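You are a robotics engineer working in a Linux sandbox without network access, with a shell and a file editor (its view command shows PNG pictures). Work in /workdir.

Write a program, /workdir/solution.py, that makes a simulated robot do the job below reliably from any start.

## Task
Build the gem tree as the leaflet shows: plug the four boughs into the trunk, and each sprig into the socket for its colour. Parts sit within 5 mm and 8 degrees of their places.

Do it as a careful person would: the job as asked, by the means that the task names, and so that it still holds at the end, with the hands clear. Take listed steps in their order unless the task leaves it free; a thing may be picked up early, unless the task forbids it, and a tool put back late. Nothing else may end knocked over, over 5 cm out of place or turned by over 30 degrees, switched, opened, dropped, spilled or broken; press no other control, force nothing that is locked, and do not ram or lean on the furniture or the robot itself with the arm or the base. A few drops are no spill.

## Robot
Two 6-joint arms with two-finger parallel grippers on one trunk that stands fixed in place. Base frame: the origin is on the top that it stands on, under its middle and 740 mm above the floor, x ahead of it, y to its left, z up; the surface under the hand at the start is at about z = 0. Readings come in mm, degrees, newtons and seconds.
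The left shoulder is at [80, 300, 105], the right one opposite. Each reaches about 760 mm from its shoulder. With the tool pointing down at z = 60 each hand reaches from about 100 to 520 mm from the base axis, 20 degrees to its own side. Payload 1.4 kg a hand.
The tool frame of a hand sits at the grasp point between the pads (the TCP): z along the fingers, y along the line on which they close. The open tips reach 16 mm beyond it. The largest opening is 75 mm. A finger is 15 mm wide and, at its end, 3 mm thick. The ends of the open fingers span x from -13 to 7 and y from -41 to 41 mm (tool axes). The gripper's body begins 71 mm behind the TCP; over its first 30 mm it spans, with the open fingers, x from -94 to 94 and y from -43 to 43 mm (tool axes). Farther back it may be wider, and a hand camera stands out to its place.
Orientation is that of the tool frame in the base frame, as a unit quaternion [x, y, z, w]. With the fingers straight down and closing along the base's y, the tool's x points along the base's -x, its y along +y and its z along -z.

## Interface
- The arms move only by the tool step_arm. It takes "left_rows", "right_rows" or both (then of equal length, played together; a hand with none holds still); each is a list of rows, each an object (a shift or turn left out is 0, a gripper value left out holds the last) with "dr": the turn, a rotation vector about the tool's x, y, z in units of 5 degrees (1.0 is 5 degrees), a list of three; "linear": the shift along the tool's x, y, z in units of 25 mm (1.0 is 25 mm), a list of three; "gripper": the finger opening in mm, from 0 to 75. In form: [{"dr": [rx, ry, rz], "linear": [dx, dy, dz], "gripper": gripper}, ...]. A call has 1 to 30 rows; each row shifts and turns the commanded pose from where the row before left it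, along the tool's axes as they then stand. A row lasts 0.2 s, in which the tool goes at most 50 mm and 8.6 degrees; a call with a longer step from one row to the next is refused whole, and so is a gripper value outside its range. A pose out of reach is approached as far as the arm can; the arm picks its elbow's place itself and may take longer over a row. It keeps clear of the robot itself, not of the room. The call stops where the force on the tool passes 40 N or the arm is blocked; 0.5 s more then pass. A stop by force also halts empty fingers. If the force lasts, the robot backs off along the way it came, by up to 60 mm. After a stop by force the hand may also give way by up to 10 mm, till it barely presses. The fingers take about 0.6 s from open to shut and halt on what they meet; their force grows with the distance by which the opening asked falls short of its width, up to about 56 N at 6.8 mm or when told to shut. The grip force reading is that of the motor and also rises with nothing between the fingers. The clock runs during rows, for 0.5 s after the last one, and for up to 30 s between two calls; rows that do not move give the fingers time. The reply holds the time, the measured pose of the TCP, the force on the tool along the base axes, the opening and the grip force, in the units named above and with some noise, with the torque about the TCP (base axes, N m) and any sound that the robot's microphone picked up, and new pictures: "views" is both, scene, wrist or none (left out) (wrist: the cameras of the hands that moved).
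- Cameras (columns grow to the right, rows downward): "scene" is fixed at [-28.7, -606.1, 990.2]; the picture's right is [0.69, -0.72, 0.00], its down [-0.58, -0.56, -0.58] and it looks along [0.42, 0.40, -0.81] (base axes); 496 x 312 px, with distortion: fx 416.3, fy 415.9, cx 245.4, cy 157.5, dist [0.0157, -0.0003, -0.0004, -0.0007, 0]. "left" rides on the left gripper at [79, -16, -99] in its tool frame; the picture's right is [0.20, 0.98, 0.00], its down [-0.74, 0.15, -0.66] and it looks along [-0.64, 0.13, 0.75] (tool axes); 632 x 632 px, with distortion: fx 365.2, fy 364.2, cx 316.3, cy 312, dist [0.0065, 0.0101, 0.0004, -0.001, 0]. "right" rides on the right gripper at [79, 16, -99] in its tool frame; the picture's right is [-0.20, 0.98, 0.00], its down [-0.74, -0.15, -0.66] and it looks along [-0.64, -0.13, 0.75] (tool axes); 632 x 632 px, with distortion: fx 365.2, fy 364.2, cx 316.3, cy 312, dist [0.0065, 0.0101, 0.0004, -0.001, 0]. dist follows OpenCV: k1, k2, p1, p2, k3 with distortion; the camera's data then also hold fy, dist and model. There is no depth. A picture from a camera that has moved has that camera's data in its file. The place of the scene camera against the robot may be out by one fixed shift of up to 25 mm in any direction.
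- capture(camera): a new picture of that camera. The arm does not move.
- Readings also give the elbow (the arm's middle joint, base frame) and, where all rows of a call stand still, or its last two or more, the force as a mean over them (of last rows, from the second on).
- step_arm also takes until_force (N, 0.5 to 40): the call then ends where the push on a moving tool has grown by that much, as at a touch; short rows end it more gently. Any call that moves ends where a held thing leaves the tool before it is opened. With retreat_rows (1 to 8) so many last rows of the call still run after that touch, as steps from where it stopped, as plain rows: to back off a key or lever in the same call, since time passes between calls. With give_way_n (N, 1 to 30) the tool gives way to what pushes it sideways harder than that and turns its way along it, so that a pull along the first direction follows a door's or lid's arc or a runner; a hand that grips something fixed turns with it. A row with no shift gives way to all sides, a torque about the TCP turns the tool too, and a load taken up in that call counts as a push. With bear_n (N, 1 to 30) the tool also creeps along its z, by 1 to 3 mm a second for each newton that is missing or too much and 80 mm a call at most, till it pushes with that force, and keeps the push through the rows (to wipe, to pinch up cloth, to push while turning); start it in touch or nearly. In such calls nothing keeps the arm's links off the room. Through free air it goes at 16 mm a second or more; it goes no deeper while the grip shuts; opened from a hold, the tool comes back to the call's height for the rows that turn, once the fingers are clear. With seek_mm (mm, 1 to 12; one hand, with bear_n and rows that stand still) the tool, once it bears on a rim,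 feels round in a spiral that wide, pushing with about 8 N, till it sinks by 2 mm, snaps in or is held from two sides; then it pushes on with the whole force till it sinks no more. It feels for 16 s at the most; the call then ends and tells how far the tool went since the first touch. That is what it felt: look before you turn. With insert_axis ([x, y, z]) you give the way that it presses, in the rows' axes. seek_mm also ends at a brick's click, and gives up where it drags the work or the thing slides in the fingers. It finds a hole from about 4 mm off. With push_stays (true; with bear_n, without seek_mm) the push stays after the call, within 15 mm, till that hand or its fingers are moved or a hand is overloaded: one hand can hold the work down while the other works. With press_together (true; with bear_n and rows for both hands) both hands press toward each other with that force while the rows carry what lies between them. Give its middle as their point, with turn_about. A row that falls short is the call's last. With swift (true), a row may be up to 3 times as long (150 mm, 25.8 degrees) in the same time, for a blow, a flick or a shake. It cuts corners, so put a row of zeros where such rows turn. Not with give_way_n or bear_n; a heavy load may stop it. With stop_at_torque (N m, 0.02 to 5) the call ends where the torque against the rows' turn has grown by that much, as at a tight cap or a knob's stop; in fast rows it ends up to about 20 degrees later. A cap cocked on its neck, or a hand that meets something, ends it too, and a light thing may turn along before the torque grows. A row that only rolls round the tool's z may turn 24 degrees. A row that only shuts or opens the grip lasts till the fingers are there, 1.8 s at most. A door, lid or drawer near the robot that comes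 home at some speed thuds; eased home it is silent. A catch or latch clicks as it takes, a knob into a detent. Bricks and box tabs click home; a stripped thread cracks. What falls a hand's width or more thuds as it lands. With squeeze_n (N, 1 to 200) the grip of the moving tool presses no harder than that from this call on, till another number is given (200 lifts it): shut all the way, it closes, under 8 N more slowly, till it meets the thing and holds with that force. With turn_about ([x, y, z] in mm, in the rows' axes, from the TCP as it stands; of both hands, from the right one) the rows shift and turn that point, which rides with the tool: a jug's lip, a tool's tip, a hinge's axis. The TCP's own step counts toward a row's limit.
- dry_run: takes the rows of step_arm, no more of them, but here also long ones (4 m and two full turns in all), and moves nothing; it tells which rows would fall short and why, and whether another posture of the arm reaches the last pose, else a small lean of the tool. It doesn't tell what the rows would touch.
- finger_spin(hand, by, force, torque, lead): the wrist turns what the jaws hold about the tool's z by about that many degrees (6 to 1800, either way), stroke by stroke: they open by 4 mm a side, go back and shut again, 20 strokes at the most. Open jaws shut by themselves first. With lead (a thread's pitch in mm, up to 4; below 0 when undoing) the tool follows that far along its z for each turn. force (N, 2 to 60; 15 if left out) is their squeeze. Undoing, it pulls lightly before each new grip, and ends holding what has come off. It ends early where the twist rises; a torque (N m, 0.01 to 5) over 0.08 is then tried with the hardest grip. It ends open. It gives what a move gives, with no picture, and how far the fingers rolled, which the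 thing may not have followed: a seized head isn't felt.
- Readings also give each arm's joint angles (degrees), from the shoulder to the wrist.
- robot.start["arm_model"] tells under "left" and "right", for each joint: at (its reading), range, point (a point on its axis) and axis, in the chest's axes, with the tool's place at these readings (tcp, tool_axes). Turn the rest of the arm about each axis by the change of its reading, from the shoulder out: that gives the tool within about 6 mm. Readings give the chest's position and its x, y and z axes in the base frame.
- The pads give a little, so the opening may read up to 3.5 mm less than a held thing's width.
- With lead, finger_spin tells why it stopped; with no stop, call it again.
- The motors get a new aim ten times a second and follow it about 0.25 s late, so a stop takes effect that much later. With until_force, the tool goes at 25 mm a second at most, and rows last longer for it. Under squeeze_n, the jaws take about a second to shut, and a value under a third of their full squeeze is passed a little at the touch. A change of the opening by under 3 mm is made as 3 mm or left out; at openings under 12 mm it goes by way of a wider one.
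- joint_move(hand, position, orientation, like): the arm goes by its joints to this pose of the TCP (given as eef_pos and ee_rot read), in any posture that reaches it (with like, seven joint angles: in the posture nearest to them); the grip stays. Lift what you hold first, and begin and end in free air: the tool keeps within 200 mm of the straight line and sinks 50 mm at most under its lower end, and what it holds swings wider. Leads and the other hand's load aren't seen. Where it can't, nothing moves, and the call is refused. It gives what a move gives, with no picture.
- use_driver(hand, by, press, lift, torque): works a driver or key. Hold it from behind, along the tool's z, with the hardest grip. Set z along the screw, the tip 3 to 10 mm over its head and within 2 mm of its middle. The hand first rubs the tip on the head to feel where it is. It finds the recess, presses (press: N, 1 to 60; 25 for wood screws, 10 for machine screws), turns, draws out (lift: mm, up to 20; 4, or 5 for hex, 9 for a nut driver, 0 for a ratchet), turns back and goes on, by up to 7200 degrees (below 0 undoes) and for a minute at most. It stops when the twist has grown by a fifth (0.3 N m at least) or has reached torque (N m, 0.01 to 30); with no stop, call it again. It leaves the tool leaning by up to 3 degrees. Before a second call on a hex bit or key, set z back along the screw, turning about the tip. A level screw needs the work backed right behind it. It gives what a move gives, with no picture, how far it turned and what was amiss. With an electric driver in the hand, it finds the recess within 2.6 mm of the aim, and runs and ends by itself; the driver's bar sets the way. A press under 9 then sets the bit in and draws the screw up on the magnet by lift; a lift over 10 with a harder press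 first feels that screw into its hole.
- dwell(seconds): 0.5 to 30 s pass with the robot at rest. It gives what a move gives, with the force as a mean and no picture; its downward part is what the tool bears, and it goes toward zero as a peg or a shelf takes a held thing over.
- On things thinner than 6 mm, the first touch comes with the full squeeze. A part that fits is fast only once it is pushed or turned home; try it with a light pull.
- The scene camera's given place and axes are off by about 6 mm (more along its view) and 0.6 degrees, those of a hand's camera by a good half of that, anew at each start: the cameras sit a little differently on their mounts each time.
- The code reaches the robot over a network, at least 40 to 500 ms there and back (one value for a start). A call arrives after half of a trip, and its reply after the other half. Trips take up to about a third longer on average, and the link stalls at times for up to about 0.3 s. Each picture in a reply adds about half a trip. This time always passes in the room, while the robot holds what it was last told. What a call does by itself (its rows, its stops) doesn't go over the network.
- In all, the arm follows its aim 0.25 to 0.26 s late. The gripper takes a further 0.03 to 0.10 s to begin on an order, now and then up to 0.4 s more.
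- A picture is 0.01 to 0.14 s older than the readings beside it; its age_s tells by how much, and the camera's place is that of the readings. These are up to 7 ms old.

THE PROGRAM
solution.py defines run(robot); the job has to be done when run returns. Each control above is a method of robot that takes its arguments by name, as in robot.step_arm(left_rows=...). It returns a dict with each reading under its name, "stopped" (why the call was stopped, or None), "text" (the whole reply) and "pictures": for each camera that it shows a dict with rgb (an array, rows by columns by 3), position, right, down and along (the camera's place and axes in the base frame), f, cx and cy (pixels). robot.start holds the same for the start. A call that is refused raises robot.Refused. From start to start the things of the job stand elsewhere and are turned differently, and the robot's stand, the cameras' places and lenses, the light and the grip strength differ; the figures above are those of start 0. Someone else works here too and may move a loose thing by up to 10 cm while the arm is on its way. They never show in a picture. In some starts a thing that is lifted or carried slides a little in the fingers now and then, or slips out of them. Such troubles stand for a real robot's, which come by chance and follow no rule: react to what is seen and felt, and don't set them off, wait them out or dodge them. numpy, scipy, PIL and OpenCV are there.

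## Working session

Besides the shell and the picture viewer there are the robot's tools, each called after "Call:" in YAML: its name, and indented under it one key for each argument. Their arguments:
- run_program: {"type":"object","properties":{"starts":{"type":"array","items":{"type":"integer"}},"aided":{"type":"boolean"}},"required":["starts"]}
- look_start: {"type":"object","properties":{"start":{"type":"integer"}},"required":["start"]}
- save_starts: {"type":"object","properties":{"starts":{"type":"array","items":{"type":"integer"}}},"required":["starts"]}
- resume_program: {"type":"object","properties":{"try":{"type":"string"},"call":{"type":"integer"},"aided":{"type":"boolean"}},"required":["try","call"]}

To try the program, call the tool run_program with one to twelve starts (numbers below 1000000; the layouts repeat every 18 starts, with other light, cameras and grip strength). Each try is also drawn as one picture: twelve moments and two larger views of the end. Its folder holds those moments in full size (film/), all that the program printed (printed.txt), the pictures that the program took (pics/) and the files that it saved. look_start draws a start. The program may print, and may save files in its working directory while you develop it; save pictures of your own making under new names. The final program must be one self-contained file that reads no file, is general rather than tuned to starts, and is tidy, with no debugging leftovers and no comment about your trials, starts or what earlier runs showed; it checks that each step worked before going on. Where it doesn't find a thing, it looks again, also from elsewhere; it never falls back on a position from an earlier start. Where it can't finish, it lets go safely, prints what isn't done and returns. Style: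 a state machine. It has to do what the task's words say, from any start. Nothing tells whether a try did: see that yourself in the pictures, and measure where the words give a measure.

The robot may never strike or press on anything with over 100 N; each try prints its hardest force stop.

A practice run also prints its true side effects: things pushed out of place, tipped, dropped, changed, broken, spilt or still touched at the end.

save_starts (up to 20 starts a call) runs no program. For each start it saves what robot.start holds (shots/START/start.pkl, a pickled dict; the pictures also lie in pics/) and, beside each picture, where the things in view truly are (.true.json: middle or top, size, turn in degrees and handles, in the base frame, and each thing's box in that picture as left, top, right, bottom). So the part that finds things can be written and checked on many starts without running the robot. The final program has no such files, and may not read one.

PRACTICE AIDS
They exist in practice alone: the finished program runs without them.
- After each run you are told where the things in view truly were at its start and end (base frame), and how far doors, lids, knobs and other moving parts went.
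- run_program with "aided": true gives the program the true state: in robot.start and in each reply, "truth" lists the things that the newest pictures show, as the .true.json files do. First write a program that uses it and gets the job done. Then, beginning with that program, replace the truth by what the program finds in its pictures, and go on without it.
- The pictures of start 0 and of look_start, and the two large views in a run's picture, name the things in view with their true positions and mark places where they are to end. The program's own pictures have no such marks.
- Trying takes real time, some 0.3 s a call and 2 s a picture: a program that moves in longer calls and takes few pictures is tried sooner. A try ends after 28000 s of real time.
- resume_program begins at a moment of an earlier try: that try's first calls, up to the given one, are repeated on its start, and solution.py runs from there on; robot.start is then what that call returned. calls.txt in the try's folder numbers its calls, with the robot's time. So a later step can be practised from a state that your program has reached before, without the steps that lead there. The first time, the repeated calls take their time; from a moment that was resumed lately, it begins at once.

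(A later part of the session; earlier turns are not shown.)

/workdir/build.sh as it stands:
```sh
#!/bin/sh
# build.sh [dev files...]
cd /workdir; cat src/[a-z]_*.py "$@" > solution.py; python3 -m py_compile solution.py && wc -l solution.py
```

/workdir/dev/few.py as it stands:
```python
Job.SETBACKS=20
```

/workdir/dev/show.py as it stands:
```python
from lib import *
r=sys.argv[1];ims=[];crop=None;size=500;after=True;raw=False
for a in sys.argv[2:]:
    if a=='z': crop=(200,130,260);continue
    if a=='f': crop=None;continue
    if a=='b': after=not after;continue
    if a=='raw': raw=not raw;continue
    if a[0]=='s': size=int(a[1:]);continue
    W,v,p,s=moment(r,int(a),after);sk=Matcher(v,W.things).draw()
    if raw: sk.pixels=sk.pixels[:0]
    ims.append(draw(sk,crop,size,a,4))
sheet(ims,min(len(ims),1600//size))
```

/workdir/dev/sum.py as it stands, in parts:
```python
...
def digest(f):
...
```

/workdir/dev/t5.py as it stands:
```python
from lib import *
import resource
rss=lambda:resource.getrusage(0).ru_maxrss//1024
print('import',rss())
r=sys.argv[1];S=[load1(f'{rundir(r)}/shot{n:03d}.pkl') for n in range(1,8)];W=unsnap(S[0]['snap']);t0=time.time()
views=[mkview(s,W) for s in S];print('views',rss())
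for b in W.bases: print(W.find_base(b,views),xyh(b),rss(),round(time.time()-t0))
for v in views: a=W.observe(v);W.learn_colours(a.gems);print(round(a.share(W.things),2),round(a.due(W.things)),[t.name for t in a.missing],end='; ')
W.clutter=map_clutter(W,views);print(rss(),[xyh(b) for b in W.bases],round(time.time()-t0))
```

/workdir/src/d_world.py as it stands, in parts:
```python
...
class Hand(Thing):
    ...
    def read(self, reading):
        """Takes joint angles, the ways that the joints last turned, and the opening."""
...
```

View /workdir/v/a.png

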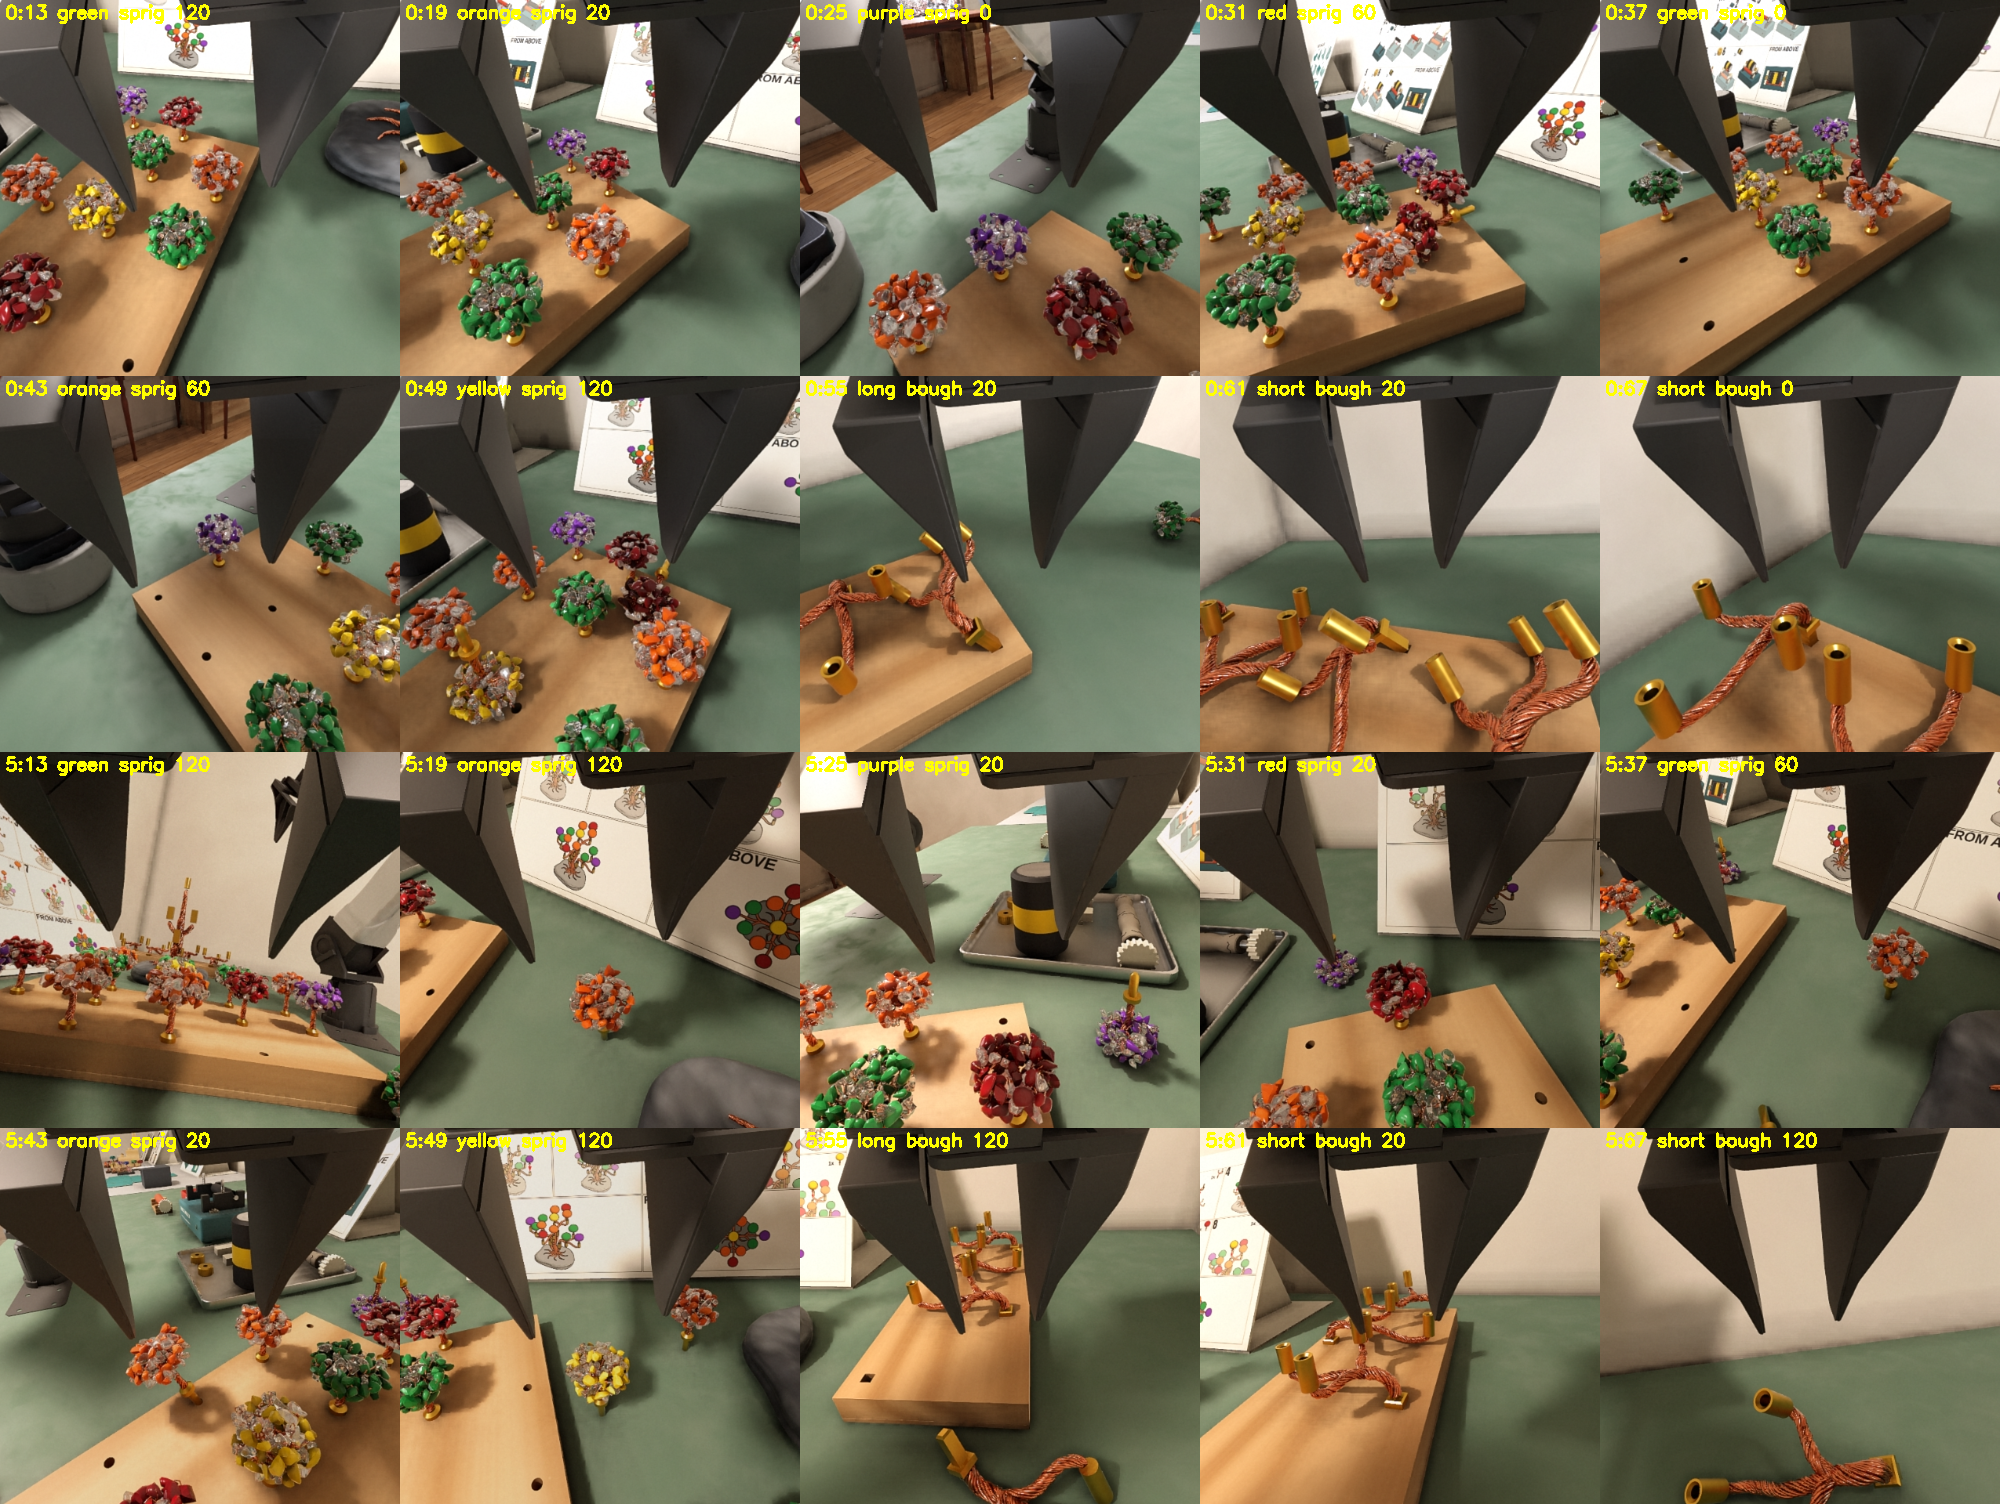

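```bash
cd /workdir && ./build.sh dev/log.py dev/few.py && cd dev && python3 t5.py 18:58 2>&1 | tail -3; (while true; do echo $(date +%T) $(free -m | awk '/Mem/{print $3}') $(cat /sys/fs/cgroup/memory.current 2>/dev/null); sleep 60; done > /tmp/mem.log 2>&1 &) 
```

```text
1922 solution.py
True [ 303.1 -275.2    0.    -6.5] 355 8
True [317.6 230.3  -0.  178.8] 383 12
0.95 172 []; 0.94 313 []; 0.92 460 []; 0.89 142 []; 0.89 135 []; 0.87 210 []; 0.87 88 []; 383 [array([391.1, -21. ,   0. ,  74.9]), array([ 303., -273.,    0.,   -6.]), array([317.1, 230. ,   0. , 178.8])] 13
```

Call:
run_program:
  starts: [67,68,69,70,71,72,73,81]

```text
start 67: the program ran to its end; ended at 1091 s after 526 calls; force stops 0; side effects: none; picture: runs/020_start67/film.png
truly, at the start (base frame, mm): copper trunk on its stone middle [350.0, -90.0, 100.0], turned -72.0 degrees; long copper bough middle [363.0, -354.0, 36.0], turned -82.0 degrees; long copper bough middle [525.0, -331.0, 36.0], turned -82.0 degrees; short copper bough middle [444.0, -345.0, 37.0], turned 98.0 degrees; short copper bough middle [606.0, -321.0, 37.0], turned 98.0 degrees; yellow citrine sprig middle [291.0, 119.0, 36.0], turned -92.0 degrees; purple amethyst sprig middle [169.0, 123.0, 36.0], turned -92.0 degrees; green aventurine sprig middle [352.0, 118.0, 36.0], turned -92.0 degrees; green aventurine sprig middle [228.0, 61.0, 36.0], turned -92.0 degrees; purple amethyst sprig middle [415.0, 176.0, 36.0], turned -92.0 degrees; green aventurine sprig middle [232.0, 181.0, 36.0], turned -92.0 degrees; green aventurine sprig middle [289.0, 59.0, 36.0], turned -92.0 degrees; red garnet sprig middle [413.0, 116.0, 36.0], turned -92.0 degrees; orange carnelian sprig middle [167.0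, 63.0, 36.0], turned -92.0 degrees; orange carnelian sprig middle [354.0, 178.0, 36.0], turned -92.0 degrees; red garnet sprig middle [230.0, 121.0, 36.0], turned -92.0 degrees
truly, at the end (base frame, mm): copper trunk on its stone middle [350.0, -90.0, 100.0], turned -72.0 degrees; long copper bough middle [325.0, -18.0, 110.0], turned 108.0 degrees; long copper bough middle [370.0, -158.0, 110.0], turned -72.0 degrees; short copper bough middle [286.0, -108.0, 153.0], turned -162.0 degrees; short copper bough middle [409.0, -69.0, 153.0], turned 18.0 degrees; yellow citrine sprig middle [348.0, -88.0, 215.0], turned -71.0 degrees; purple amethyst sprig middle [386.0, -207.0, 146.0], turned -164.0 degrees; green aventurine sprig middle [293.0, -22.0, 157.0], turned -114.0 degrees; green aventurine sprig middle [402.0, -154.0, 157.0], turned -93.0 degrees; purple amethyst sprig middle [310.0, 31.0, 146.0], turned -113.0 degrees; green aventurine sprig middle [341.0, -173.0, 157.0], turned -133.0 degrees; green aventurine sprig middle [354.0, -3.0, 157.0], turned -33.0 degrees; red garnet sprig middle [245.0, -121.0, 191.0], turned -92.0 degrees; orange carnelian sprig middle [297.0, -137.0, 202.0], turned -133.0 degrees; orange carnelian sprig middle [278.0, -78.0, 202.0], turned -136.0 degrees; red garnet sprig middle [451.0, -56.0, 191.0], turned -102.0 degrees
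The gem tree is built.

start 68: the program ran to its end; ended at 1010 s after 523 calls; force stops 0; side effects: none; picture: runs/020_start68/film.png
truly, at the start (base frame, mm): copper trunk on its stone middle [392.0, -194.0, 100.0], turned -79.0 degrees; long copper bough middle [215.0, -438.0, 36.0], turned -111.0 degrees; long copper bough middle [368.0, -496.0, 36.0], turned -111.0 degrees; short copper bough middle [291.0, -469.0, 37.0], turned 69.0 degrees; short copper bough middle [444.0, -526.0, 37.0], turned 69.0 degrees; yellow citrine sprig middle [266.0, 82.0, 36.0], turned -76.0 degrees; purple amethyst sprig middle [147.0, 53.0, 36.0], turned -76.0 degrees; green aventurine sprig middle [325.0, 96.0, 36.0], turned -76.0 degrees; green aventurine sprig middle [221.0, 9.0, 36.0], turned -76.0 degrees; purple amethyst sprig middle [370.0, 169.0, 36.0], turned -76.0 degrees; green aventurine sprig middle [192.0, 126.0, 36.0], turned -76.0 degrees; green aventurine sprig middle [280.0, 23.0, 36.0], turned -76.0 degrees; red garnet sprig middle [384.0, 111.0, 36.0], turned -76.0 degrees; orange carnelian sprig middle [162.0, -5.0, 36.0], turned -76.0 degrees; orange carnelian sprig middle [311.0, 154.0, 36.0], turned -76.0 degrees; red garnet sprig middle [207.0, 67.0, 36.0], turned -76.0 degrees
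truly, at the end (base frame, mm): copper trunk on its stone middle [392.0, -194.0, 100.0], turned -79.0 degrees; long copper bough middle [376.0, -120.0, 110.0], turned 101.0 degrees; long copper bough middle [403.0, -264.0, 110.0], turned -79.0 degrees; short copper bough middle [453.0, -180.0, 153.0], turned 11.0 degrees; short copper bough middle [326.0, -204.0, 153.0], turned -169.0 degrees; yellow citrine sprig middle [389.0, -192.0, 215.0], turned -119.0 degrees; purple amethyst sprig middle [413.0, -314.0, 146.0], turned 59.0 degrees; green aventurine sprig middle [406.0, -108.0, 157.0], turned -107.0 degrees; green aventurine sprig middle [343.0, -120.0, 157.0], turned -118.0 degrees; purple amethyst sprig middle [366.0, -69.0, 146.0], turned -120.0 degrees; green aventurine sprig middle [373.0, -275.0, 157.0], turned -130.0 degrees; green aventurine sprig middle [436.0, -264.0, 157.0], turned -149.0 degrees; red garnet sprig middle [284.0, -212.0, 191.0], turned -119.0 degrees; orange carnelian sprig middle [445.0, -150.0, 202.0], turned -139.0 degrees; orange carnelian sprig middle [457.0, -211.0, 202.0], turned -128.0 degrees; red garnet sprig middle [495.0, -172.0, 191.0], turned -109.0 degrees
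The gem tree is built.

start 69: the program ran to its end; ended at 1113 s after 586 calls; force stops 0; side effects: none; picture: runs/020_start69/film.png
truly, at the start (base frame, mm): copper trunk on its stone middle [369.0, -125.0, 100.0], turned -99.0 degrees; long copper bough middle [175.0, -385.0, 36.0], turned -90.0 degrees; long copper bough middle [339.0, -385.0, 36.0], turned -90.0 degrees; short copper bough middle [257.0, -387.0, 37.0], turned 90.0 degrees; short copper bough middle [421.0, -387.0, 37.0], turned 90.0 degrees; yellow citrine sprig middle [255.0, 105.0, 36.0], turned -102.0 degrees; purple amethyst sprig middle [135.0, 130.0, 36.0], turned -102.0 degrees; green aventurine sprig middle [314.0, 92.0, 36.0], turned -102.0 degrees; green aventurine sprig middle [182.0, 59.0, 36.0], turned -102.0 degrees; purple amethyst sprig middle [386.0, 138.0, 36.0], turned -102.0 degrees; green aventurine sprig middle [207.0, 176.0, 36.0], turned -102.0 degrees; green aventurine sprig middle [242.0, 46.0, 36.0], turned -102.0 degrees; red garnet sprig middle [374.0, 79.0, 36.0], turned -102.0 degrees; orange carnelian sprig middle [123.0, 71.0, 36.0], turned -102.0 degrees; orange carnelian sprig middle [327.0, 151.0, 36.0], turned -102.0 degrees; red garnet sprig middle [195.0, 117.0, 36.0], turned -102.0 degrees
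truly, at the end (base frame, mm): copper trunk on its stone middle [369.0, -125.0, 100.0], turned -99.0 degrees; long copper bough middle [378.0, -49.0, 110.0], turned 81.0 degrees; long copper bough middle [356.0, -194.0, 110.0], turned -99.0 degrees; short copper bough middle [303.0, -112.0, 153.0], turned 171.0 degrees; short copper bough middle [431.0, -132.0, 153.0], turned -9.0 degrees; yellow citrine sprig middle [367.0, -122.0, 215.0], turned -129.0 degrees; purple amethyst sprig middle [348.0, -245.0, 146.0], turned -110.0 degrees; green aventurine sprig middle [411.0, -48.0, 157.0], turned -119.0 degrees; green aventurine sprig middle [347.0, -39.0, 157.0], turned -125.0 degrees; purple amethyst sprig middle [386.0, 1.0, 146.0], turned -148.0 degrees; green aventurine sprig middle [324.0, -195.0, 157.0], turned 171.0 degrees; green aventurine sprig middle [387.0, -205.0, 157.0], turned -119.0 degrees; red garnet sprig middle [261.0, -106.0, 191.0], turned -57.0 degrees; orange carnelian sprig middle [310.0, -82.0, 202.0], turned -108.0 degrees; orange carnelian sprig middle [425.0, -162.0, 202.0], turned -111.0 degrees; red garnet sprig middle [474.0, -138.0, 191.0], turned -128.0 degrees
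push_home: the orange sprig didn't go home
The gem tree is built.

start 70: the program ran to its end; ended at 1116 s after 577 calls; force stops 0; side effects: none; picture: runs/020_start70/film.png
truly, at the start (base frame, mm): copper trunk on its stone middle [318.0, -119.0, 100.0], turned -81.0 degrees; long copper bough middle [215.0, -394.0, 36.0], turned -79.0 degrees; long copper bough middle [376.0, -363.0, 36.0], turned -79.0 degrees; short copper bough middle [296.0, -381.0, 37.0], turned 101.0 degrees; short copper bough middle [457.0, -350.0, 37.0], turned 101.0 degrees; yellow citrine sprig middle [275.0, 157.0, 36.0], turned -112.0 degrees; purple amethyst sprig middle [162.0, 203.0, 36.0], turned -112.0 degrees; green aventurine sprig middle [331.0, 135.0, 36.0], turned -112.0 degrees; green aventurine sprig middle [196.0, 125.0, 36.0], turned -112.0 degrees; purple amethyst sprig middle [410.0, 167.0, 36.0], turned -112.0 degrees; green aventurine sprig middle [241.0, 236.0, 36.0], turned -112.0 degrees; green aventurine sprig middle [252.0, 102.0, 36.0], turned -112.0 degrees; red garnet sprig middle [388.0, 112.0, 36.0], turned -112.0 degrees; orange carnelian sprig middle [139.0, 148.0, 36.0], turned -112.0 degrees; orange carnelian sprig middle [354.0, 190.0, 36.0], turned -112.0 degrees; red garnet sprig middle [218.0, 180.0, 36.0], turned -112.0 degrees
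truly, at the end (base frame, mm): copper trunk on its stone middle [318.0, -119.0, 100.0], turned -81.0 degrees; long copper bough middle [305.0, -44.0, 110.0], turned 99.0 degrees; long copper bough middle [326.0, -189.0, 110.0], turned -81.0 degrees; short copper bough middle [379.0, -107.0, 153.0], turned 9.0 degrees; short copper bough middle [252.0, -126.0, 153.0], turned -171.0 degrees; yellow citrine sprig middle [315.0, -116.0, 215.0], turned -152.0 degrees; purple amethyst sprig middle [334.0, -240.0, 146.0], turned -173.0 degrees; green aventurine sprig middle [296.0, -199.0, 157.0], turned -131.0 degrees; green aventurine sprig middle [272.0, -43.0, 157.0], turned -110.0 degrees; purple amethyst sprig middle [297.0, 7.0, 146.0], turned 138.0 degrees; green aventurine sprig middle [336.0, -34.0, 157.0], turned 179.0 degrees; green aventurine sprig middle [359.0, -190.0, 157.0], turned -141.0 degrees; red garnet sprig middle [209.0, -133.0, 191.0], turned -129.0 degrees; orange carnelian sprig middle [382.0, -137.0, 202.0], turned -134.0 degrees; orange carnelian sprig middle [249.0, -95.0, 202.0], turned -152.0 degrees; red garnet sprig middle [422.0, -100.0, 191.0], turned 128.0 degrees
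The gem tree is built.

start 71: the program ran to its end; ended at 1261 s after 555 calls; force stops 0; side effects: none; picture: runs/020_start71/film.png
truly, at the start (base frame, mm): copper trunk on its stone middle [347.0, -204.0, 100.0], turned -82.0 degrees; long copper bough middle [153.0, -405.0, 36.0], turned -96.0 degrees; long copper bough middle [316.0, -422.0, 36.0], turned -96.0 degrees; short copper bough middle [235.0, -416.0, 37.0], turned 84.0 degrees; short copper bough middle [398.0, -433.0, 37.0], turned 84.0 degrees; yellow citrine sprig middle [230.0, 18.0, 36.0], turned -104.0 degrees; purple amethyst sprig middle [111.0, 47.0, 36.0], turned -104.0 degrees; green aventurine sprig middle [289.0, 3.0, 36.0], turned -104.0 degrees; green aventurine sprig middle [156.0, -26.0, 36.0], turned -104.0 degrees; purple amethyst sprig middle [362.0, 47.0, 36.0], turned -104.0 degrees; green aventurine sprig middle [185.0, 91.0, 36.0], turned -104.0 degrees; green aventurine sprig middle [215.0, -40.0, 36.0], turned -104.0 degrees; red garnet sprig middle [348.0, -11.0, 36.0], turned -104.0 degrees; orange carnelian sprig middle [97.0, -11.0, 36.0], turned -104.0 degrees; orange carnelian sprig middle [303.0, 62.0, 36.0], turned -104.0 degrees; red garnet sprig middle [170.0, 32.0, 36.0], turned -104.0 degrees
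truly, at the end (base frame, mm): copper trunk on its stone middle [347.0, -204.0, 100.0], turned -82.0 degrees; long copper bough middle [334.0, -129.0, 110.0], turned 98.0 degrees; long copper bough middle [355.0, -274.0, 110.0], turned -82.0 degrees; short copper bough middle [281.0, -210.0, 153.0], turned -172.0 degrees; short copper bough middle [409.0, -192.0, 153.0], turned 8.0 degrees; yellow citrine sprig middle [345.0, -201.0, 215.0], turned -143.0 degrees; purple amethyst sprig middle [363.0, -325.0, 146.0], turned 48.0 degrees; green aventurine sprig middle [388.0, -275.0, 157.0], turned -151.0 degrees; green aventurine sprig middle [365.0, -118.0, 157.0], turned -111.0 degrees; purple amethyst sprig middle [327.0, -78.0, 146.0], turned -117.0 degrees; green aventurine sprig middle [325.0, -284.0, 157.0], turned -133.0 degrees; green aventurine sprig middle [302.0, -128.0, 157.0], turned -109.0 degrees; red garnet sprig middle [239.0, -217.0, 191.0], turned -72.0 degrees; orange carnelian sprig middle [278.0, -179.0, 202.0], turned 118.0 degrees; orange carnelian sprig middle [287.0, -241.0, 202.0], turned -142.0 degrees; red garnet sprig middle [451.0, -186.0, 191.0], turned 138.0 degrees
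lift: the long bough jams in the board of boughs
push_home: the short bough didn't go home
bring: the long bough has moved
bring: the long bough has moved
The gem tree is built.

start 72: the program ran to its end; ended at 1281 s after 585 calls; force stops 0; side effects: none; picture: runs/020_start72/film.png
truly, at the start (base frame, mm): copper trunk on its stone middle [401.0, -200.0, 100.0], turned -106.0 degrees; long copper bough middle [362.0, -435.0, 36.0], turned -97.0 degrees; long copper bough middle [525.0, -455.0, 36.0], turned -97.0 degrees; short copper bough middle [443.0, -447.0, 37.0], turned 83.0 degrees; short copper bough middle [606.0, -467.0, 37.0], turned 83.0 degrees; yellow citrine sprig middle [246.0, 62.0, 36.0], turned -102.0 degrees; purple amethyst sprig middle [126.0, 87.0, 36.0], turned -102.0 degrees; green aventurine sprig middle [305.0, 50.0, 36.0], turned -102.0 degrees; green aventurine sprig middle [174.0, 16.0, 36.0], turned -102.0 degrees; green aventurine sprig middle [198.0, 134.0, 36.0], turned -102.0 degrees; green aventurine sprig middle [233.0, 4.0, 36.0], turned -102.0 degrees; red garnet sprig middle [365.0, 37.0, 36.0], turned -102.0 degrees; orange carnelian sprig middle [114.0, 29.0, 36.0], turned -102.0 degrees; red garnet sprig middle [186.0, 75.0, 36.0], turned -102.0 degrees; orange carnelian sprig middle [258.0, 121.0, 36.0], turned -102.0 degrees; orange carnelian sprig middle [293.0, -9.0, 36.0], turned -102.0 degrees
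truly, at the end (base frame, mm): copper trunk on its stone middle [401.0, -200.0, 100.0], turned -106.0 degrees; long copper bough middle [420.0, -126.0, 110.0], turned 74.0 degrees; long copper bough middle [380.0, -267.0, 110.0], turned -106.0 degrees; short copper bough middle [462.0, -214.0, 153.0], turned -16.0 degrees; short copper bough middle [338.0, -179.0, 153.0], turned 164.0 degrees; yellow citrine sprig middle [400.0, -197.0, 215.0], turned -155.0 degrees; purple amethyst sprig middle [367.0, -317.0, 146.0], turned 163.0 degrees; green aventurine sprig middle [452.0, -129.0, 157.0], turned -124.0 degrees; green aventurine sprig middle [391.0, -112.0, 157.0], turned -133.0 degrees; purple amethyst sprig middle [434.0, -76.0, 146.0], turned -125.0 degrees; green aventurine sprig middle [410.0, -281.0, 157.0], turned 153.0 degrees; green aventurine sprig middle [348.0, -264.0, 157.0], turned 143.0 degrees; red garnet sprig middle [504.0, -226.0, 191.0], turned -165.0 degrees; orange carnelian sprig middle [348.0, -150.0, 202.0], turned 174.0 degrees; orange carnelian sprig middle [331.0, -209.0, 202.0], turned -109.0 degrees; red garnet sprig middle [296.0, -168.0, 191.0], turned -125.0 degrees
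hover: the right arm stopped: out of reach
push_home: the orange sprig didn't go home
The gem tree is built.

start 73: the program ran to its end; ended at 1039 s after 548 calls; force stops 0; side effects: none; picture: runs/020_start73/film.png
truly, at the start (base frame, mm): copper trunk on its stone middle [358.0, -223.0, 100.0], turned -127.0 degrees; long copper bough middle [247.0, -451.0, 36.0], turned -108.0 degrees; long copper bough middle [402.0, -503.0, 36.0], turned -108.0 degrees; short copper bough middle [324.0, -479.0, 37.0], turned 72.0 degrees; short copper bough middle [479.0, -530.0, 37.0], turned 72.0 degrees; yellow citrine sprig middle [263.0, 38.0, 36.0], turned -63.0 degrees; purple amethyst sprig middle [155.0, -18.0, 36.0], turned -63.0 degrees; green aventurine sprig middle [318.0, 65.0, 36.0], turned -63.0 degrees; green aventurine sprig middle [236.0, -43.0, 36.0], turned -63.0 degrees; purple amethyst sprig middle [345.0, 147.0, 36.0], turned -63.0 degrees; green aventurine sprig middle [182.0, 64.0, 36.0], turned -63.0 degrees; green aventurine sprig middle [290.0, -16.0, 36.0], turned -63.0 degrees; red garnet sprig middle [372.0, 93.0, 36.0], turned -63.0 degrees; orange carnelian sprig middle [182.0, -71.0, 36.0], turned -63.0 degrees; orange carnelian sprig middle [290.0, 119.0, 36.0], turned -63.0 degrees; red garnet sprig middle [209.0, 10.0, 36.0], turned -63.0 degrees
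truly, at the end (base frame, mm): copper trunk on its stone middle [358.0, -223.0, 100.0], turned -127.0 degrees; long copper bough middle [402.0, -162.0, 110.0], turned 53.0 degrees; long copper bough middle [314.0, -278.0, 110.0], turned -127.0 degrees; short copper bough middle [409.0, -259.0, 153.0], turned -37.0 degrees; short copper bough middle [307.0, -180.0, 153.0], turned 143.0 degrees; yellow citrine sprig middle [358.0, -219.0, 215.0], turned -107.0 degrees; purple amethyst sprig middle [434.0, -120.0, 146.0], turned -78.0 degrees; green aventurine sprig middle [285.0, -263.0, 157.0], turned -137.0 degrees; green aventurine sprig middle [432.0, -176.0, 157.0], turned -45.0 degrees; purple amethyst sprig middle [282.0, -319.0, 146.0], turned -88.0 degrees; green aventurine sprig middle [336.0, -302.0, 157.0], turned -140.0 degrees; green aventurine sprig middle [381.0, -138.0, 157.0], turned -146.0 degrees; red garnet sprig middle [272.0, -154.0, 191.0], turned -67.0 degrees; orange carnelian sprig middle [427.0, -233.0, 202.0], turned -98.0 degrees; orange carnelian sprig middle [389.0, -282.0, 202.0], turned -87.0 degrees; red garnet sprig middle [444.0, -285.0, 191.0], turned -157.0 degrees
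push_home: the orange sprig didn't go home
The gem tree is built.

start 81: the program ran to its end; ended at 1238 s after 612 calls; force stops 0; side effects: none; picture: runs/020_start81/film.png
truly, at the start (base frame, mm): copper trunk on its stone middle [401.0, -120.0, 100.0], turned -72.0 degrees; long copper bough middle [265.0, -404.0, 36.0], turned -84.0 degrees; long copper bough middle [428.0, -387.0, 36.0], turned -84.0 degrees; short copper bough middle [347.0, -398.0, 37.0], turned 96.0 degrees; short copper bough middle [510.0, -380.0, 37.0], turned 96.0 degrees; yellow citrine sprig middle [316.0, 163.0, 36.0], turned -116.0 degrees; purple amethyst sprig middle [207.0, 216.0, 36.0], turned -116.0 degrees; green aventurine sprig middle [371.0, 136.0, 36.0], turned -116.0 degrees; green aventurine sprig middle [235.0, 136.0, 36.0], turned -116.0 degrees; purple amethyst sprig middle [452.0, 163.0, 36.0], turned -116.0 degrees; green aventurine sprig middle [288.0, 243.0, 36.0], turned -116.0 degrees; green aventurine sprig middle [290.0, 109.0, 36.0], turned -116.0 degrees; red garnet sprig middle [426.0, 109.0, 36.0], turned -116.0 degrees; orange carnelian sprig middle [180.0, 163.0, 36.0], turned -116.0 degrees; orange carnelian sprig middle [398.0, 189.0, 36.0], turned -116.0 degrees; red garnet sprig middle [262.0, 189.0, 36.0], turned -116.0 degrees
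truly, at the end (base frame, mm): copper trunk on its stone middle [401.0, -120.0, 100.0], turned -72.0 degrees; long copper bough middle [376.0, -48.0, 110.0], turned 108.0 degrees; long copper bough middle [422.0, -187.0, 110.0], turned -72.0 degrees; short copper bough middle [337.0, -138.0, 153.0], turned -162.0 degrees; short copper bough middle [460.0, -98.0, 153.0], turned 18.0 degrees; yellow citrine sprig middle [399.0, -118.0, 215.0], turned -152.0 degrees; purple amethyst sprig middle [438.0, -236.0, 146.0], turned -163.0 degrees; green aventurine sprig middle [404.0, -33.0, 157.0], turned -93.0 degrees; green aventurine sprig middle [454.0, -183.0, 157.0], turned 173.0 degrees; purple amethyst sprig middle [360.0, 0.0, 146.0], turned 158.0 degrees; green aventurine sprig middle [343.0, -53.0, 157.0], turned 166.0 degrees; green aventurine sprig middle [393.0, -203.0, 157.0], turned 146.0 degrees; red garnet sprig middle [501.0, -84.0, 191.0], turned -132.0 degrees; orange carnelian sprig middle [468.0, -128.0, 202.0], turned -169.0 degrees; orange carnelian sprig middle [329.0, -108.0, 202.0], turned -142.0 degrees; red garnet sprig middle [297.0, -152.0, 191.0], turned -112.0 degrees
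enter: the long bough stands on the rim
push_home: the red sprig didn't go home
The gem tree is built.
```

```bash
cd /workdir && awk '{print $2}' /tmp/mem.log | sort -n | tail -1 && cat > dev/ev.py <<'EOF'
import sys,glob,re
from sum import digest
for r in sys.argv[1:]:
    for f in sorted(glob.glob(f'/workdir/runs/{int(r.split(":")[0]):03d}_start'+(r.split(':')[1] if ':' in r else '*')+'/log.txt')):
        D=digest(f);T=open(f).read()
        sl=[]
        for blk in T.split('\nreach')[1:]:
            m=re.findall(r'slid \[(.*?)\]',blk.split('\nenter')[0])
            if m:
                v=[float(x) for x in m[-1].split()];d=sum(x*x for x in v[:3])**.5;a=sum(x*x for x in v[3:])**.5
                if d>5 or a>7: sl.append(f'{blk.split()[6]}:{d:.0f}/{a:.0f}')
        print(f.split('/')[-2],'stirs',T.count('stir'),'spare',T.count('SPARE'),'slides',sl)
        for l in D:
            if re.search(r'!!|MISSING|MOVED \D+(\d\d|[89])|all0|<(search|put|lay)',l): print('  ',re.sub(r' (stir )?\[[-\d. ]+\] -> \[[-\d. ]+\]',' stir',l)[:420])
EOF
cd dev && python3 ev.py 20 && python3 ev.py 18 17 14 | grep start
```

```text
2936
020_start67 stirs 1 spare 0 slides []
   661 l orange  48° [105l all0.70] [106l all0.64] open41.0 h109l:0.70 a a a e113l[-0.2 0.3 -7.1] p114l[0. -0.1 -15.8] REL[0.2 0. -15.9]
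020_start68 stirs 1 spare 0 slides ['sprig:5/1']
020_start69 stirs 6 spare 0 slides ['bough:11/5']
   207 r short [36.  31.6 39.3] 42° open9.6 [37 MOVED short bough 12] h40r:0.33 h41l:0.27 a a a a a a e48r[0.1 0.1 -8.3] e49l[0.2 -0. -8.3] p50r[0.3 -0.1 -20. ] p51l[0.2 -0.1 -20. ] REL[-0.1 -0. -19.8]
   596 r orange  36° open40.6 [127 MOVED orange sprig 5] h129r:0.68 a e131r[-1.8 -0.2 -8.3] p132r[-1.6 -0.3 -14.6] p133r[-1.5 -0.2 -14.7] !!the orange sprig didn't go home!! h134r:1.57 h135l:0.28 a a e138r[0.1 -0. -8.7] e139l[0. -0.2 -8.6] p140r[0.1 -0.1 -15.9] p141l[-0. -0.3 -15.7] REL[0. 0. -16.]
020_start70 stirs 1 spare 0 slides ['sprig:11/3']
   331 r green  30° open40.4 [62 MOVED green sprig 15] [63 MOVED green sprig 4] h64r:1.11 h65l:0.29 a a a a e70r[-0.1 -0.2 -7.6] e71l[-0.1 -0.3 -7.5] p72r[-0. -0. -15.7] p73l[0. 0.1 -15.7] REL[0.2 0. -16. ]
020_start71 stirs 3 spare 0 slides ['bough:2/10']
   75 r long [ 52.8 -30.6  38.7] 18° open10.0 [12r all0.71] [12 MISSING board of boughs] [12 MOVED long bough 15] !!the long bough jams in the board of boughs!!
   307 r short [39.6 31.7 39.9] 24° open9.6 h49r:0.26 a e51r[-0.2 0.1 -2.1] stir p52r[0.2 0.4 -14.6] p53r[0. 0.4 -14.9] !!the short bough didn't go home!! h54r:0.28 h55l:0.19 a a a a e60r[0.3 0.2 -5.4] e61l[0.1 0.2 -5.6] p62r[-0. 0.1 -19.6] p63l[-0.2 -0. -19.8] REL[-0.3 0.3 -20. ]
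   427 l purple  30° open40.6 [115 MOVED trunk 13] [115 MOVED board of boughs 14] !!the long bough has moved!! [116 MOVED trunk 12] !!the long bough has moved!! [117 MOVED board of boughs 12] h118l:1.05 h119r:0.24 a a e122l[0.2 -0.1 -8.6] e123r[0.3 -0.1 -8.6] p124l[0.3 -0.2 -15.6] p125r[0.3 -0.1 -15.7] REL[-0. 0.1 -16. ]
020_start72 stirs 1 spare 0 slides ['sprig:7/4']
   73 r long [ 51.6 -32.2  38.1] 36° open9.9 !!the right arm stopped: out of reach!! h17r:0.30 h18l:0.18 a a e21r[-0.2 0.1 -7.7] e22l[-0.2 0.1 -7.7] p23r[0.1 0.4 -20.1] p24l[-0.2 0.3 -20. ] REL[-0.5 0.1 -19.9]
   891 r orange  30° open40.3 h141r:0.76 a a a a a e147r[0.6 0.8 -7.5] p148r[0.2 0.5 -10.9] p149r[0.2 0.7 -10.7] !!the orange sprig didn't go home!! [150 MOVED orange sprig 6] h150r:1.76 [151 MOVED orange sprig 5] h151l:0.25 a a a a e156r[0.1 -0.1 -9.5] e157l[0.3 0. -9.6] p158r[0. -0. -15.7] p159l[0.1 0.1 -15.6] REL[0. 0. -16.]
020_start73 stirs 2 spare 0 slides []
   664 r orange  30° open41.2 h125r:0.82 a e127r[-1. -0.5 -9.1] p128r[-1.3 -0.3 -14.1] p129r[-1.5 -0.3 -14. ] !!the orange sprig didn't go home!! h130r:1.75 h131l:0.31 a a e134r[-0.2 -0.2 -7.3] e135l[-0.4 -0.4 -7.3] p136r[-0. -0.2 -16. ] p137l[0. -0.1 -16.1] REL[-0. 0.1 -15.9]
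020_start81 stirs 4 spare 0 slides ['bough:7/9']
   168 r long [ 53.8 -33.6  38.7] 18° open9.5 [32 MOVED long bough 8] [33 MOVED long bough 12] h34r:0.25 a e36r[-0. 0.2 -3.9] stir !!the long bough stands on the rim!! [37 MOVED long bough 9] h37r:0.26 h38l:0.16 a a e41r[0. 0.2 -7.6] e42l[-0. 0.2 -7.6] p43r[-0.1 0.4 -19.7] p44l[-0.1 0.5 -19.7] REL[-0.5 -0. -19.6]
   696 r orange  36° open40.3 [133 MOVED orange sprig 5] h134r:1.03 [135 MOVED orange sprig 4] h135l:0.29 a a a a e140r[0.2 0.1 -6. ] e141l[-0.2 0.1 -5.8] p142r[-0.1 -0. -15.6] p143l[-0.1 -0. -15.7] [144 MOVED trunk 8] [144 MOVED orange sprig 8] REL[-0. -0.2 -16. ]
   878 l orange  42° [145 MOVED trunk 8] open40.3 h149l:0.71 a e151l[0.5 -0.7 -8.5] p152l[0.9 -0.4 -16.2] REL[-0. -0. -16.]
   1004 r red  42° open41.0 [165 MOVED red sprig 5] [167 MOVED trunk 6] h167r:0.73 [168 MOVED trunk 6] a a a e171r[-1.9 0.2 -5.7] p172r[-2. 0.3 -14.7] p173r[-2. 0.4 -14.7] !!the red sprig didn't go home!! [174 MOVED trunk 6] h174r:1.49 [175 MOVED board of boughs 6] [175 MOVED red sprig 5] h175l:0.24 a a a a e180r[0.5 -0. -7.1] e181l[0.3 0. -7.1] p182r[0.2 0. -15.7] p183l[0.3 0. -15.8] [184r all0.66] REL[0.1 0.1 -15.9]
018_start56 stirs 7 spare 0 slides []
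018_start57 stirs 5 spare 1 slides []
018_start58 stirs 4 spare 1 slides ['bough:1/7']
018_start62 stirs 2 spare 2 slides []
018_start66 stirs 4 spare 1 slides []
017_start36 stirs 0 spare 0 slides []
017_start37 stirs 0 spare 0 slides []
017_start38 stirs 0 spare 0 slides []
017_start39 stirs 0 spare 0 slides []
017_start40 stirs 0 spare 0 slides []
017_start41 stirs 0 spare 0 slides []
017_start42 stirs 1 spare 1 slides []
017_start44 stirs 0 spare 0 slides []
017_start48 stirs 0 spare 0 slides []
017_start49 stirs 0 spare 0 slides []
014_start20 stirs 0 spare 0 slides []
014_start21 stirs 0 spare 0 slides []
014_start22 stirs 0 spare 0 slides []
014_start25 stirs 3 spare 0 slides []
014_start26 stirs 0 spare 0 slides []
014_start30 stirs 3 spare 0 slides ['sprig:5/2']
```

```bash
cd /workdir && grep -n -B6 -A12 'pic 115' runs/020_start71/log.txt | cut -c1-230; cd dev; python3 show.py 20:71 s530 115 116 117
```

```text
337-     slide miss [0.8 0.4 0.5] F [-0.7  1.3 -0.1]
338-lift t=751 real=735 left open 40.6
339-     slide miss [0.3 0.3 7.2] F [ 0.7  0.3 -0.1]
340-   pic 114l all 0.92/338 part 0.85/48 holder 0.88/68 tip [ 124.7  -52.3 -103.8] rot [4.7 3.2 0. ] slid [-0.2  0.2  0.8 -0.  -3.1 -0.2] doubt 0.97
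341-     slide miss [-0.5  0.6  3.2] F [-0.2  0.8 -0.3]
342-bring t=759 real=742 left open 40.3
343:   pic 115l all 0.89/619 MOVED trunk 13 MOVED board of boughs 14 part 0.88/41 holder 0.86/130 tip [-29.6   0.3  65.8] rot [-2.3 -2.9  0. ] slid [-0.5  0.   0.9 -0.2 -1.1 -0.1] doubt 0.82
344-  SETBACK the long bough has moved
345-recover t=764 real=748 left open 40.3
346-bring t=768 real=751 left open 40.3
347-   pic 116l all 0.85/397 MOVED trunk 12 part 0.83/40 holder 0.85/115 tip [39.1 12.2 80.8] rot [ 2.5  3.6 -0. ] slid [-0.4  0.1  1.8  0.2 -3.4  0.9] doubt 1.39
348-  SETBACK the long bough has moved
349-recover t=772 real=755 left open 40.3
350-bring t=775 real=757 left open 40.3
351-   pic 117l all 0.89/441 MOVED board of boughs 12 part 0.86/42 holder 0.86/121 tip [31.   7.3 81.2] rot [-0.8  0.3  0. ] slid [-1.   0.3  2.5  0.1 -1.7  0.6] doubt 1.18
352-hover t=779 real=762 left open 40.3
353-   pic 118l all 0.89/463 part 0.87/46 holder 0.88/142 tip [ 3.1  1.9 24.2] rot [-1.2  0.2  0. ] slid [-1.7  0.1  2.7 -0.4 -0.5  0.2] doubt 1.05
354-   pic 119r all 0.91/648 part 0.88/33 holder 0.89/128 tip [ 1.1  1.8 22.7] rot [-0.9  0.5  0. ] slid [-0.4 -0.1  0.3 -0.  -0.9  0.8] doubt 0.24
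355-align t=784 real=772 left open 40.3
```

View /workdir/v/a.png

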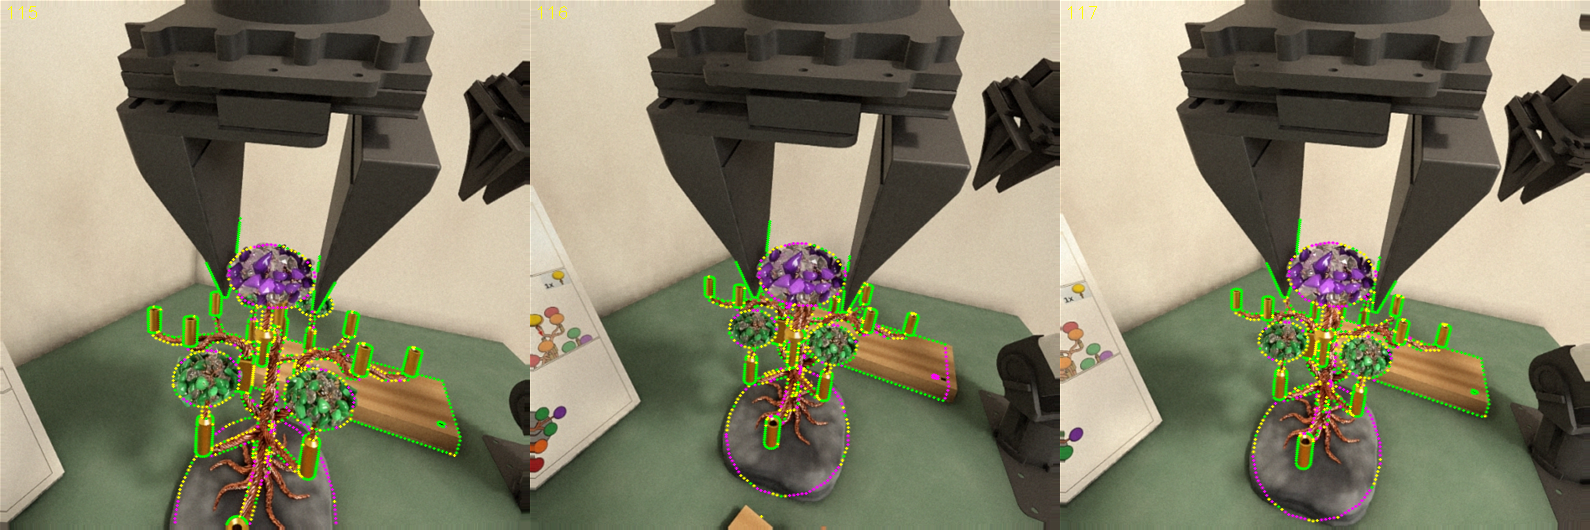

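```bash
cd /workdir && cat > /tmp/sl.py <<'EOF'
import re,glob,numpy as np
for f in sorted(glob.glob('/workdir/runs/0[12][0-9]_start*/log.txt')):
    if '/019' in f or int(f.split('/')[-2][:3])<13: continue
    st='';last=None;n=0;t=''
    for l in open(f):
        if not l.startswith(' '):
            st=l.split()[0];t=l.split()[1] if len(l.split())>1 else ''
            if st=='reach': last=np.zeros(6);n+=1;nm=l.split()[6]
        m=re.search(r'pic (\d+)(\w).*slid \[(.*?)\]',l)
        if m and last is not None:
            v=np.array([float(x) for x in m[3].split()]);d=v-last;last=v
            if st in('lift','bring','hover','align') and (np.linalg.norm(d[:3])>4.5 or np.linalg.norm(d[3:])>7): print(f.split('/')[-2],n,nm,st,t,m[1]+m[2],d.round(0))
EOF
python3 /tmp/sl.py
```

```text
013_start0 12 short lift t=387 52r [-2.  0. -7.  1. -2.  1.]
013_start0 12 short bring t=395 53r [ 0.  0.  0.  4. -1.  6.]
013_start0 20 red hover t=827 126r [-2. -1.  5.  0.  1. -0.]
014_start30 10 purple lift t=640 87l [-2. -0. -5.  1. -1. -0.]
014_start30 13 orange lift t=836 113l [ 5. -0.  1.  1. -0. -1.]
017_start42 15 orange hover t=1172 150l [ 3.  1. -6. -0. -1. -0.]
018_start58 1 long lift t=98 12r [ 1.  0.  0.  1. -7. -0.]
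018_start66 14 orange hover t=862 136r [ 3. -1. -5. -0. -1.  0.]
020_start68 12 orange lift t=714 118r [ 5.  0.  2.  1. -0. -1.]
020_start69 3 short lift t=224 37r [-6.  0. -9. -0. -1. -1.]
020_start70 5 green lift t=351 62r [ -8.  -0. -10.  -0.   7.   2.]
020_start71 1 long lift t=95 12r [-0.  0.  2.  2.  9.  1.]
020_start72 13 orange hover t=972 151l [ 3.  1. -5.  0. -1. -0.]
020_start81 2 long lift t=190 32r [-1.  0. -7. -0. -3. -2.]
020_start81 2 long bring t=198 33r [ 0. -0. -0.  2. -5.  5.]
020_start81 12 orange bring t=837 133r [-4.  0. -3.  1.  1.  0.]
020_start81 15 red hover t=1078 175l [ 2.  1. -4.  0. -1. -0.]
```

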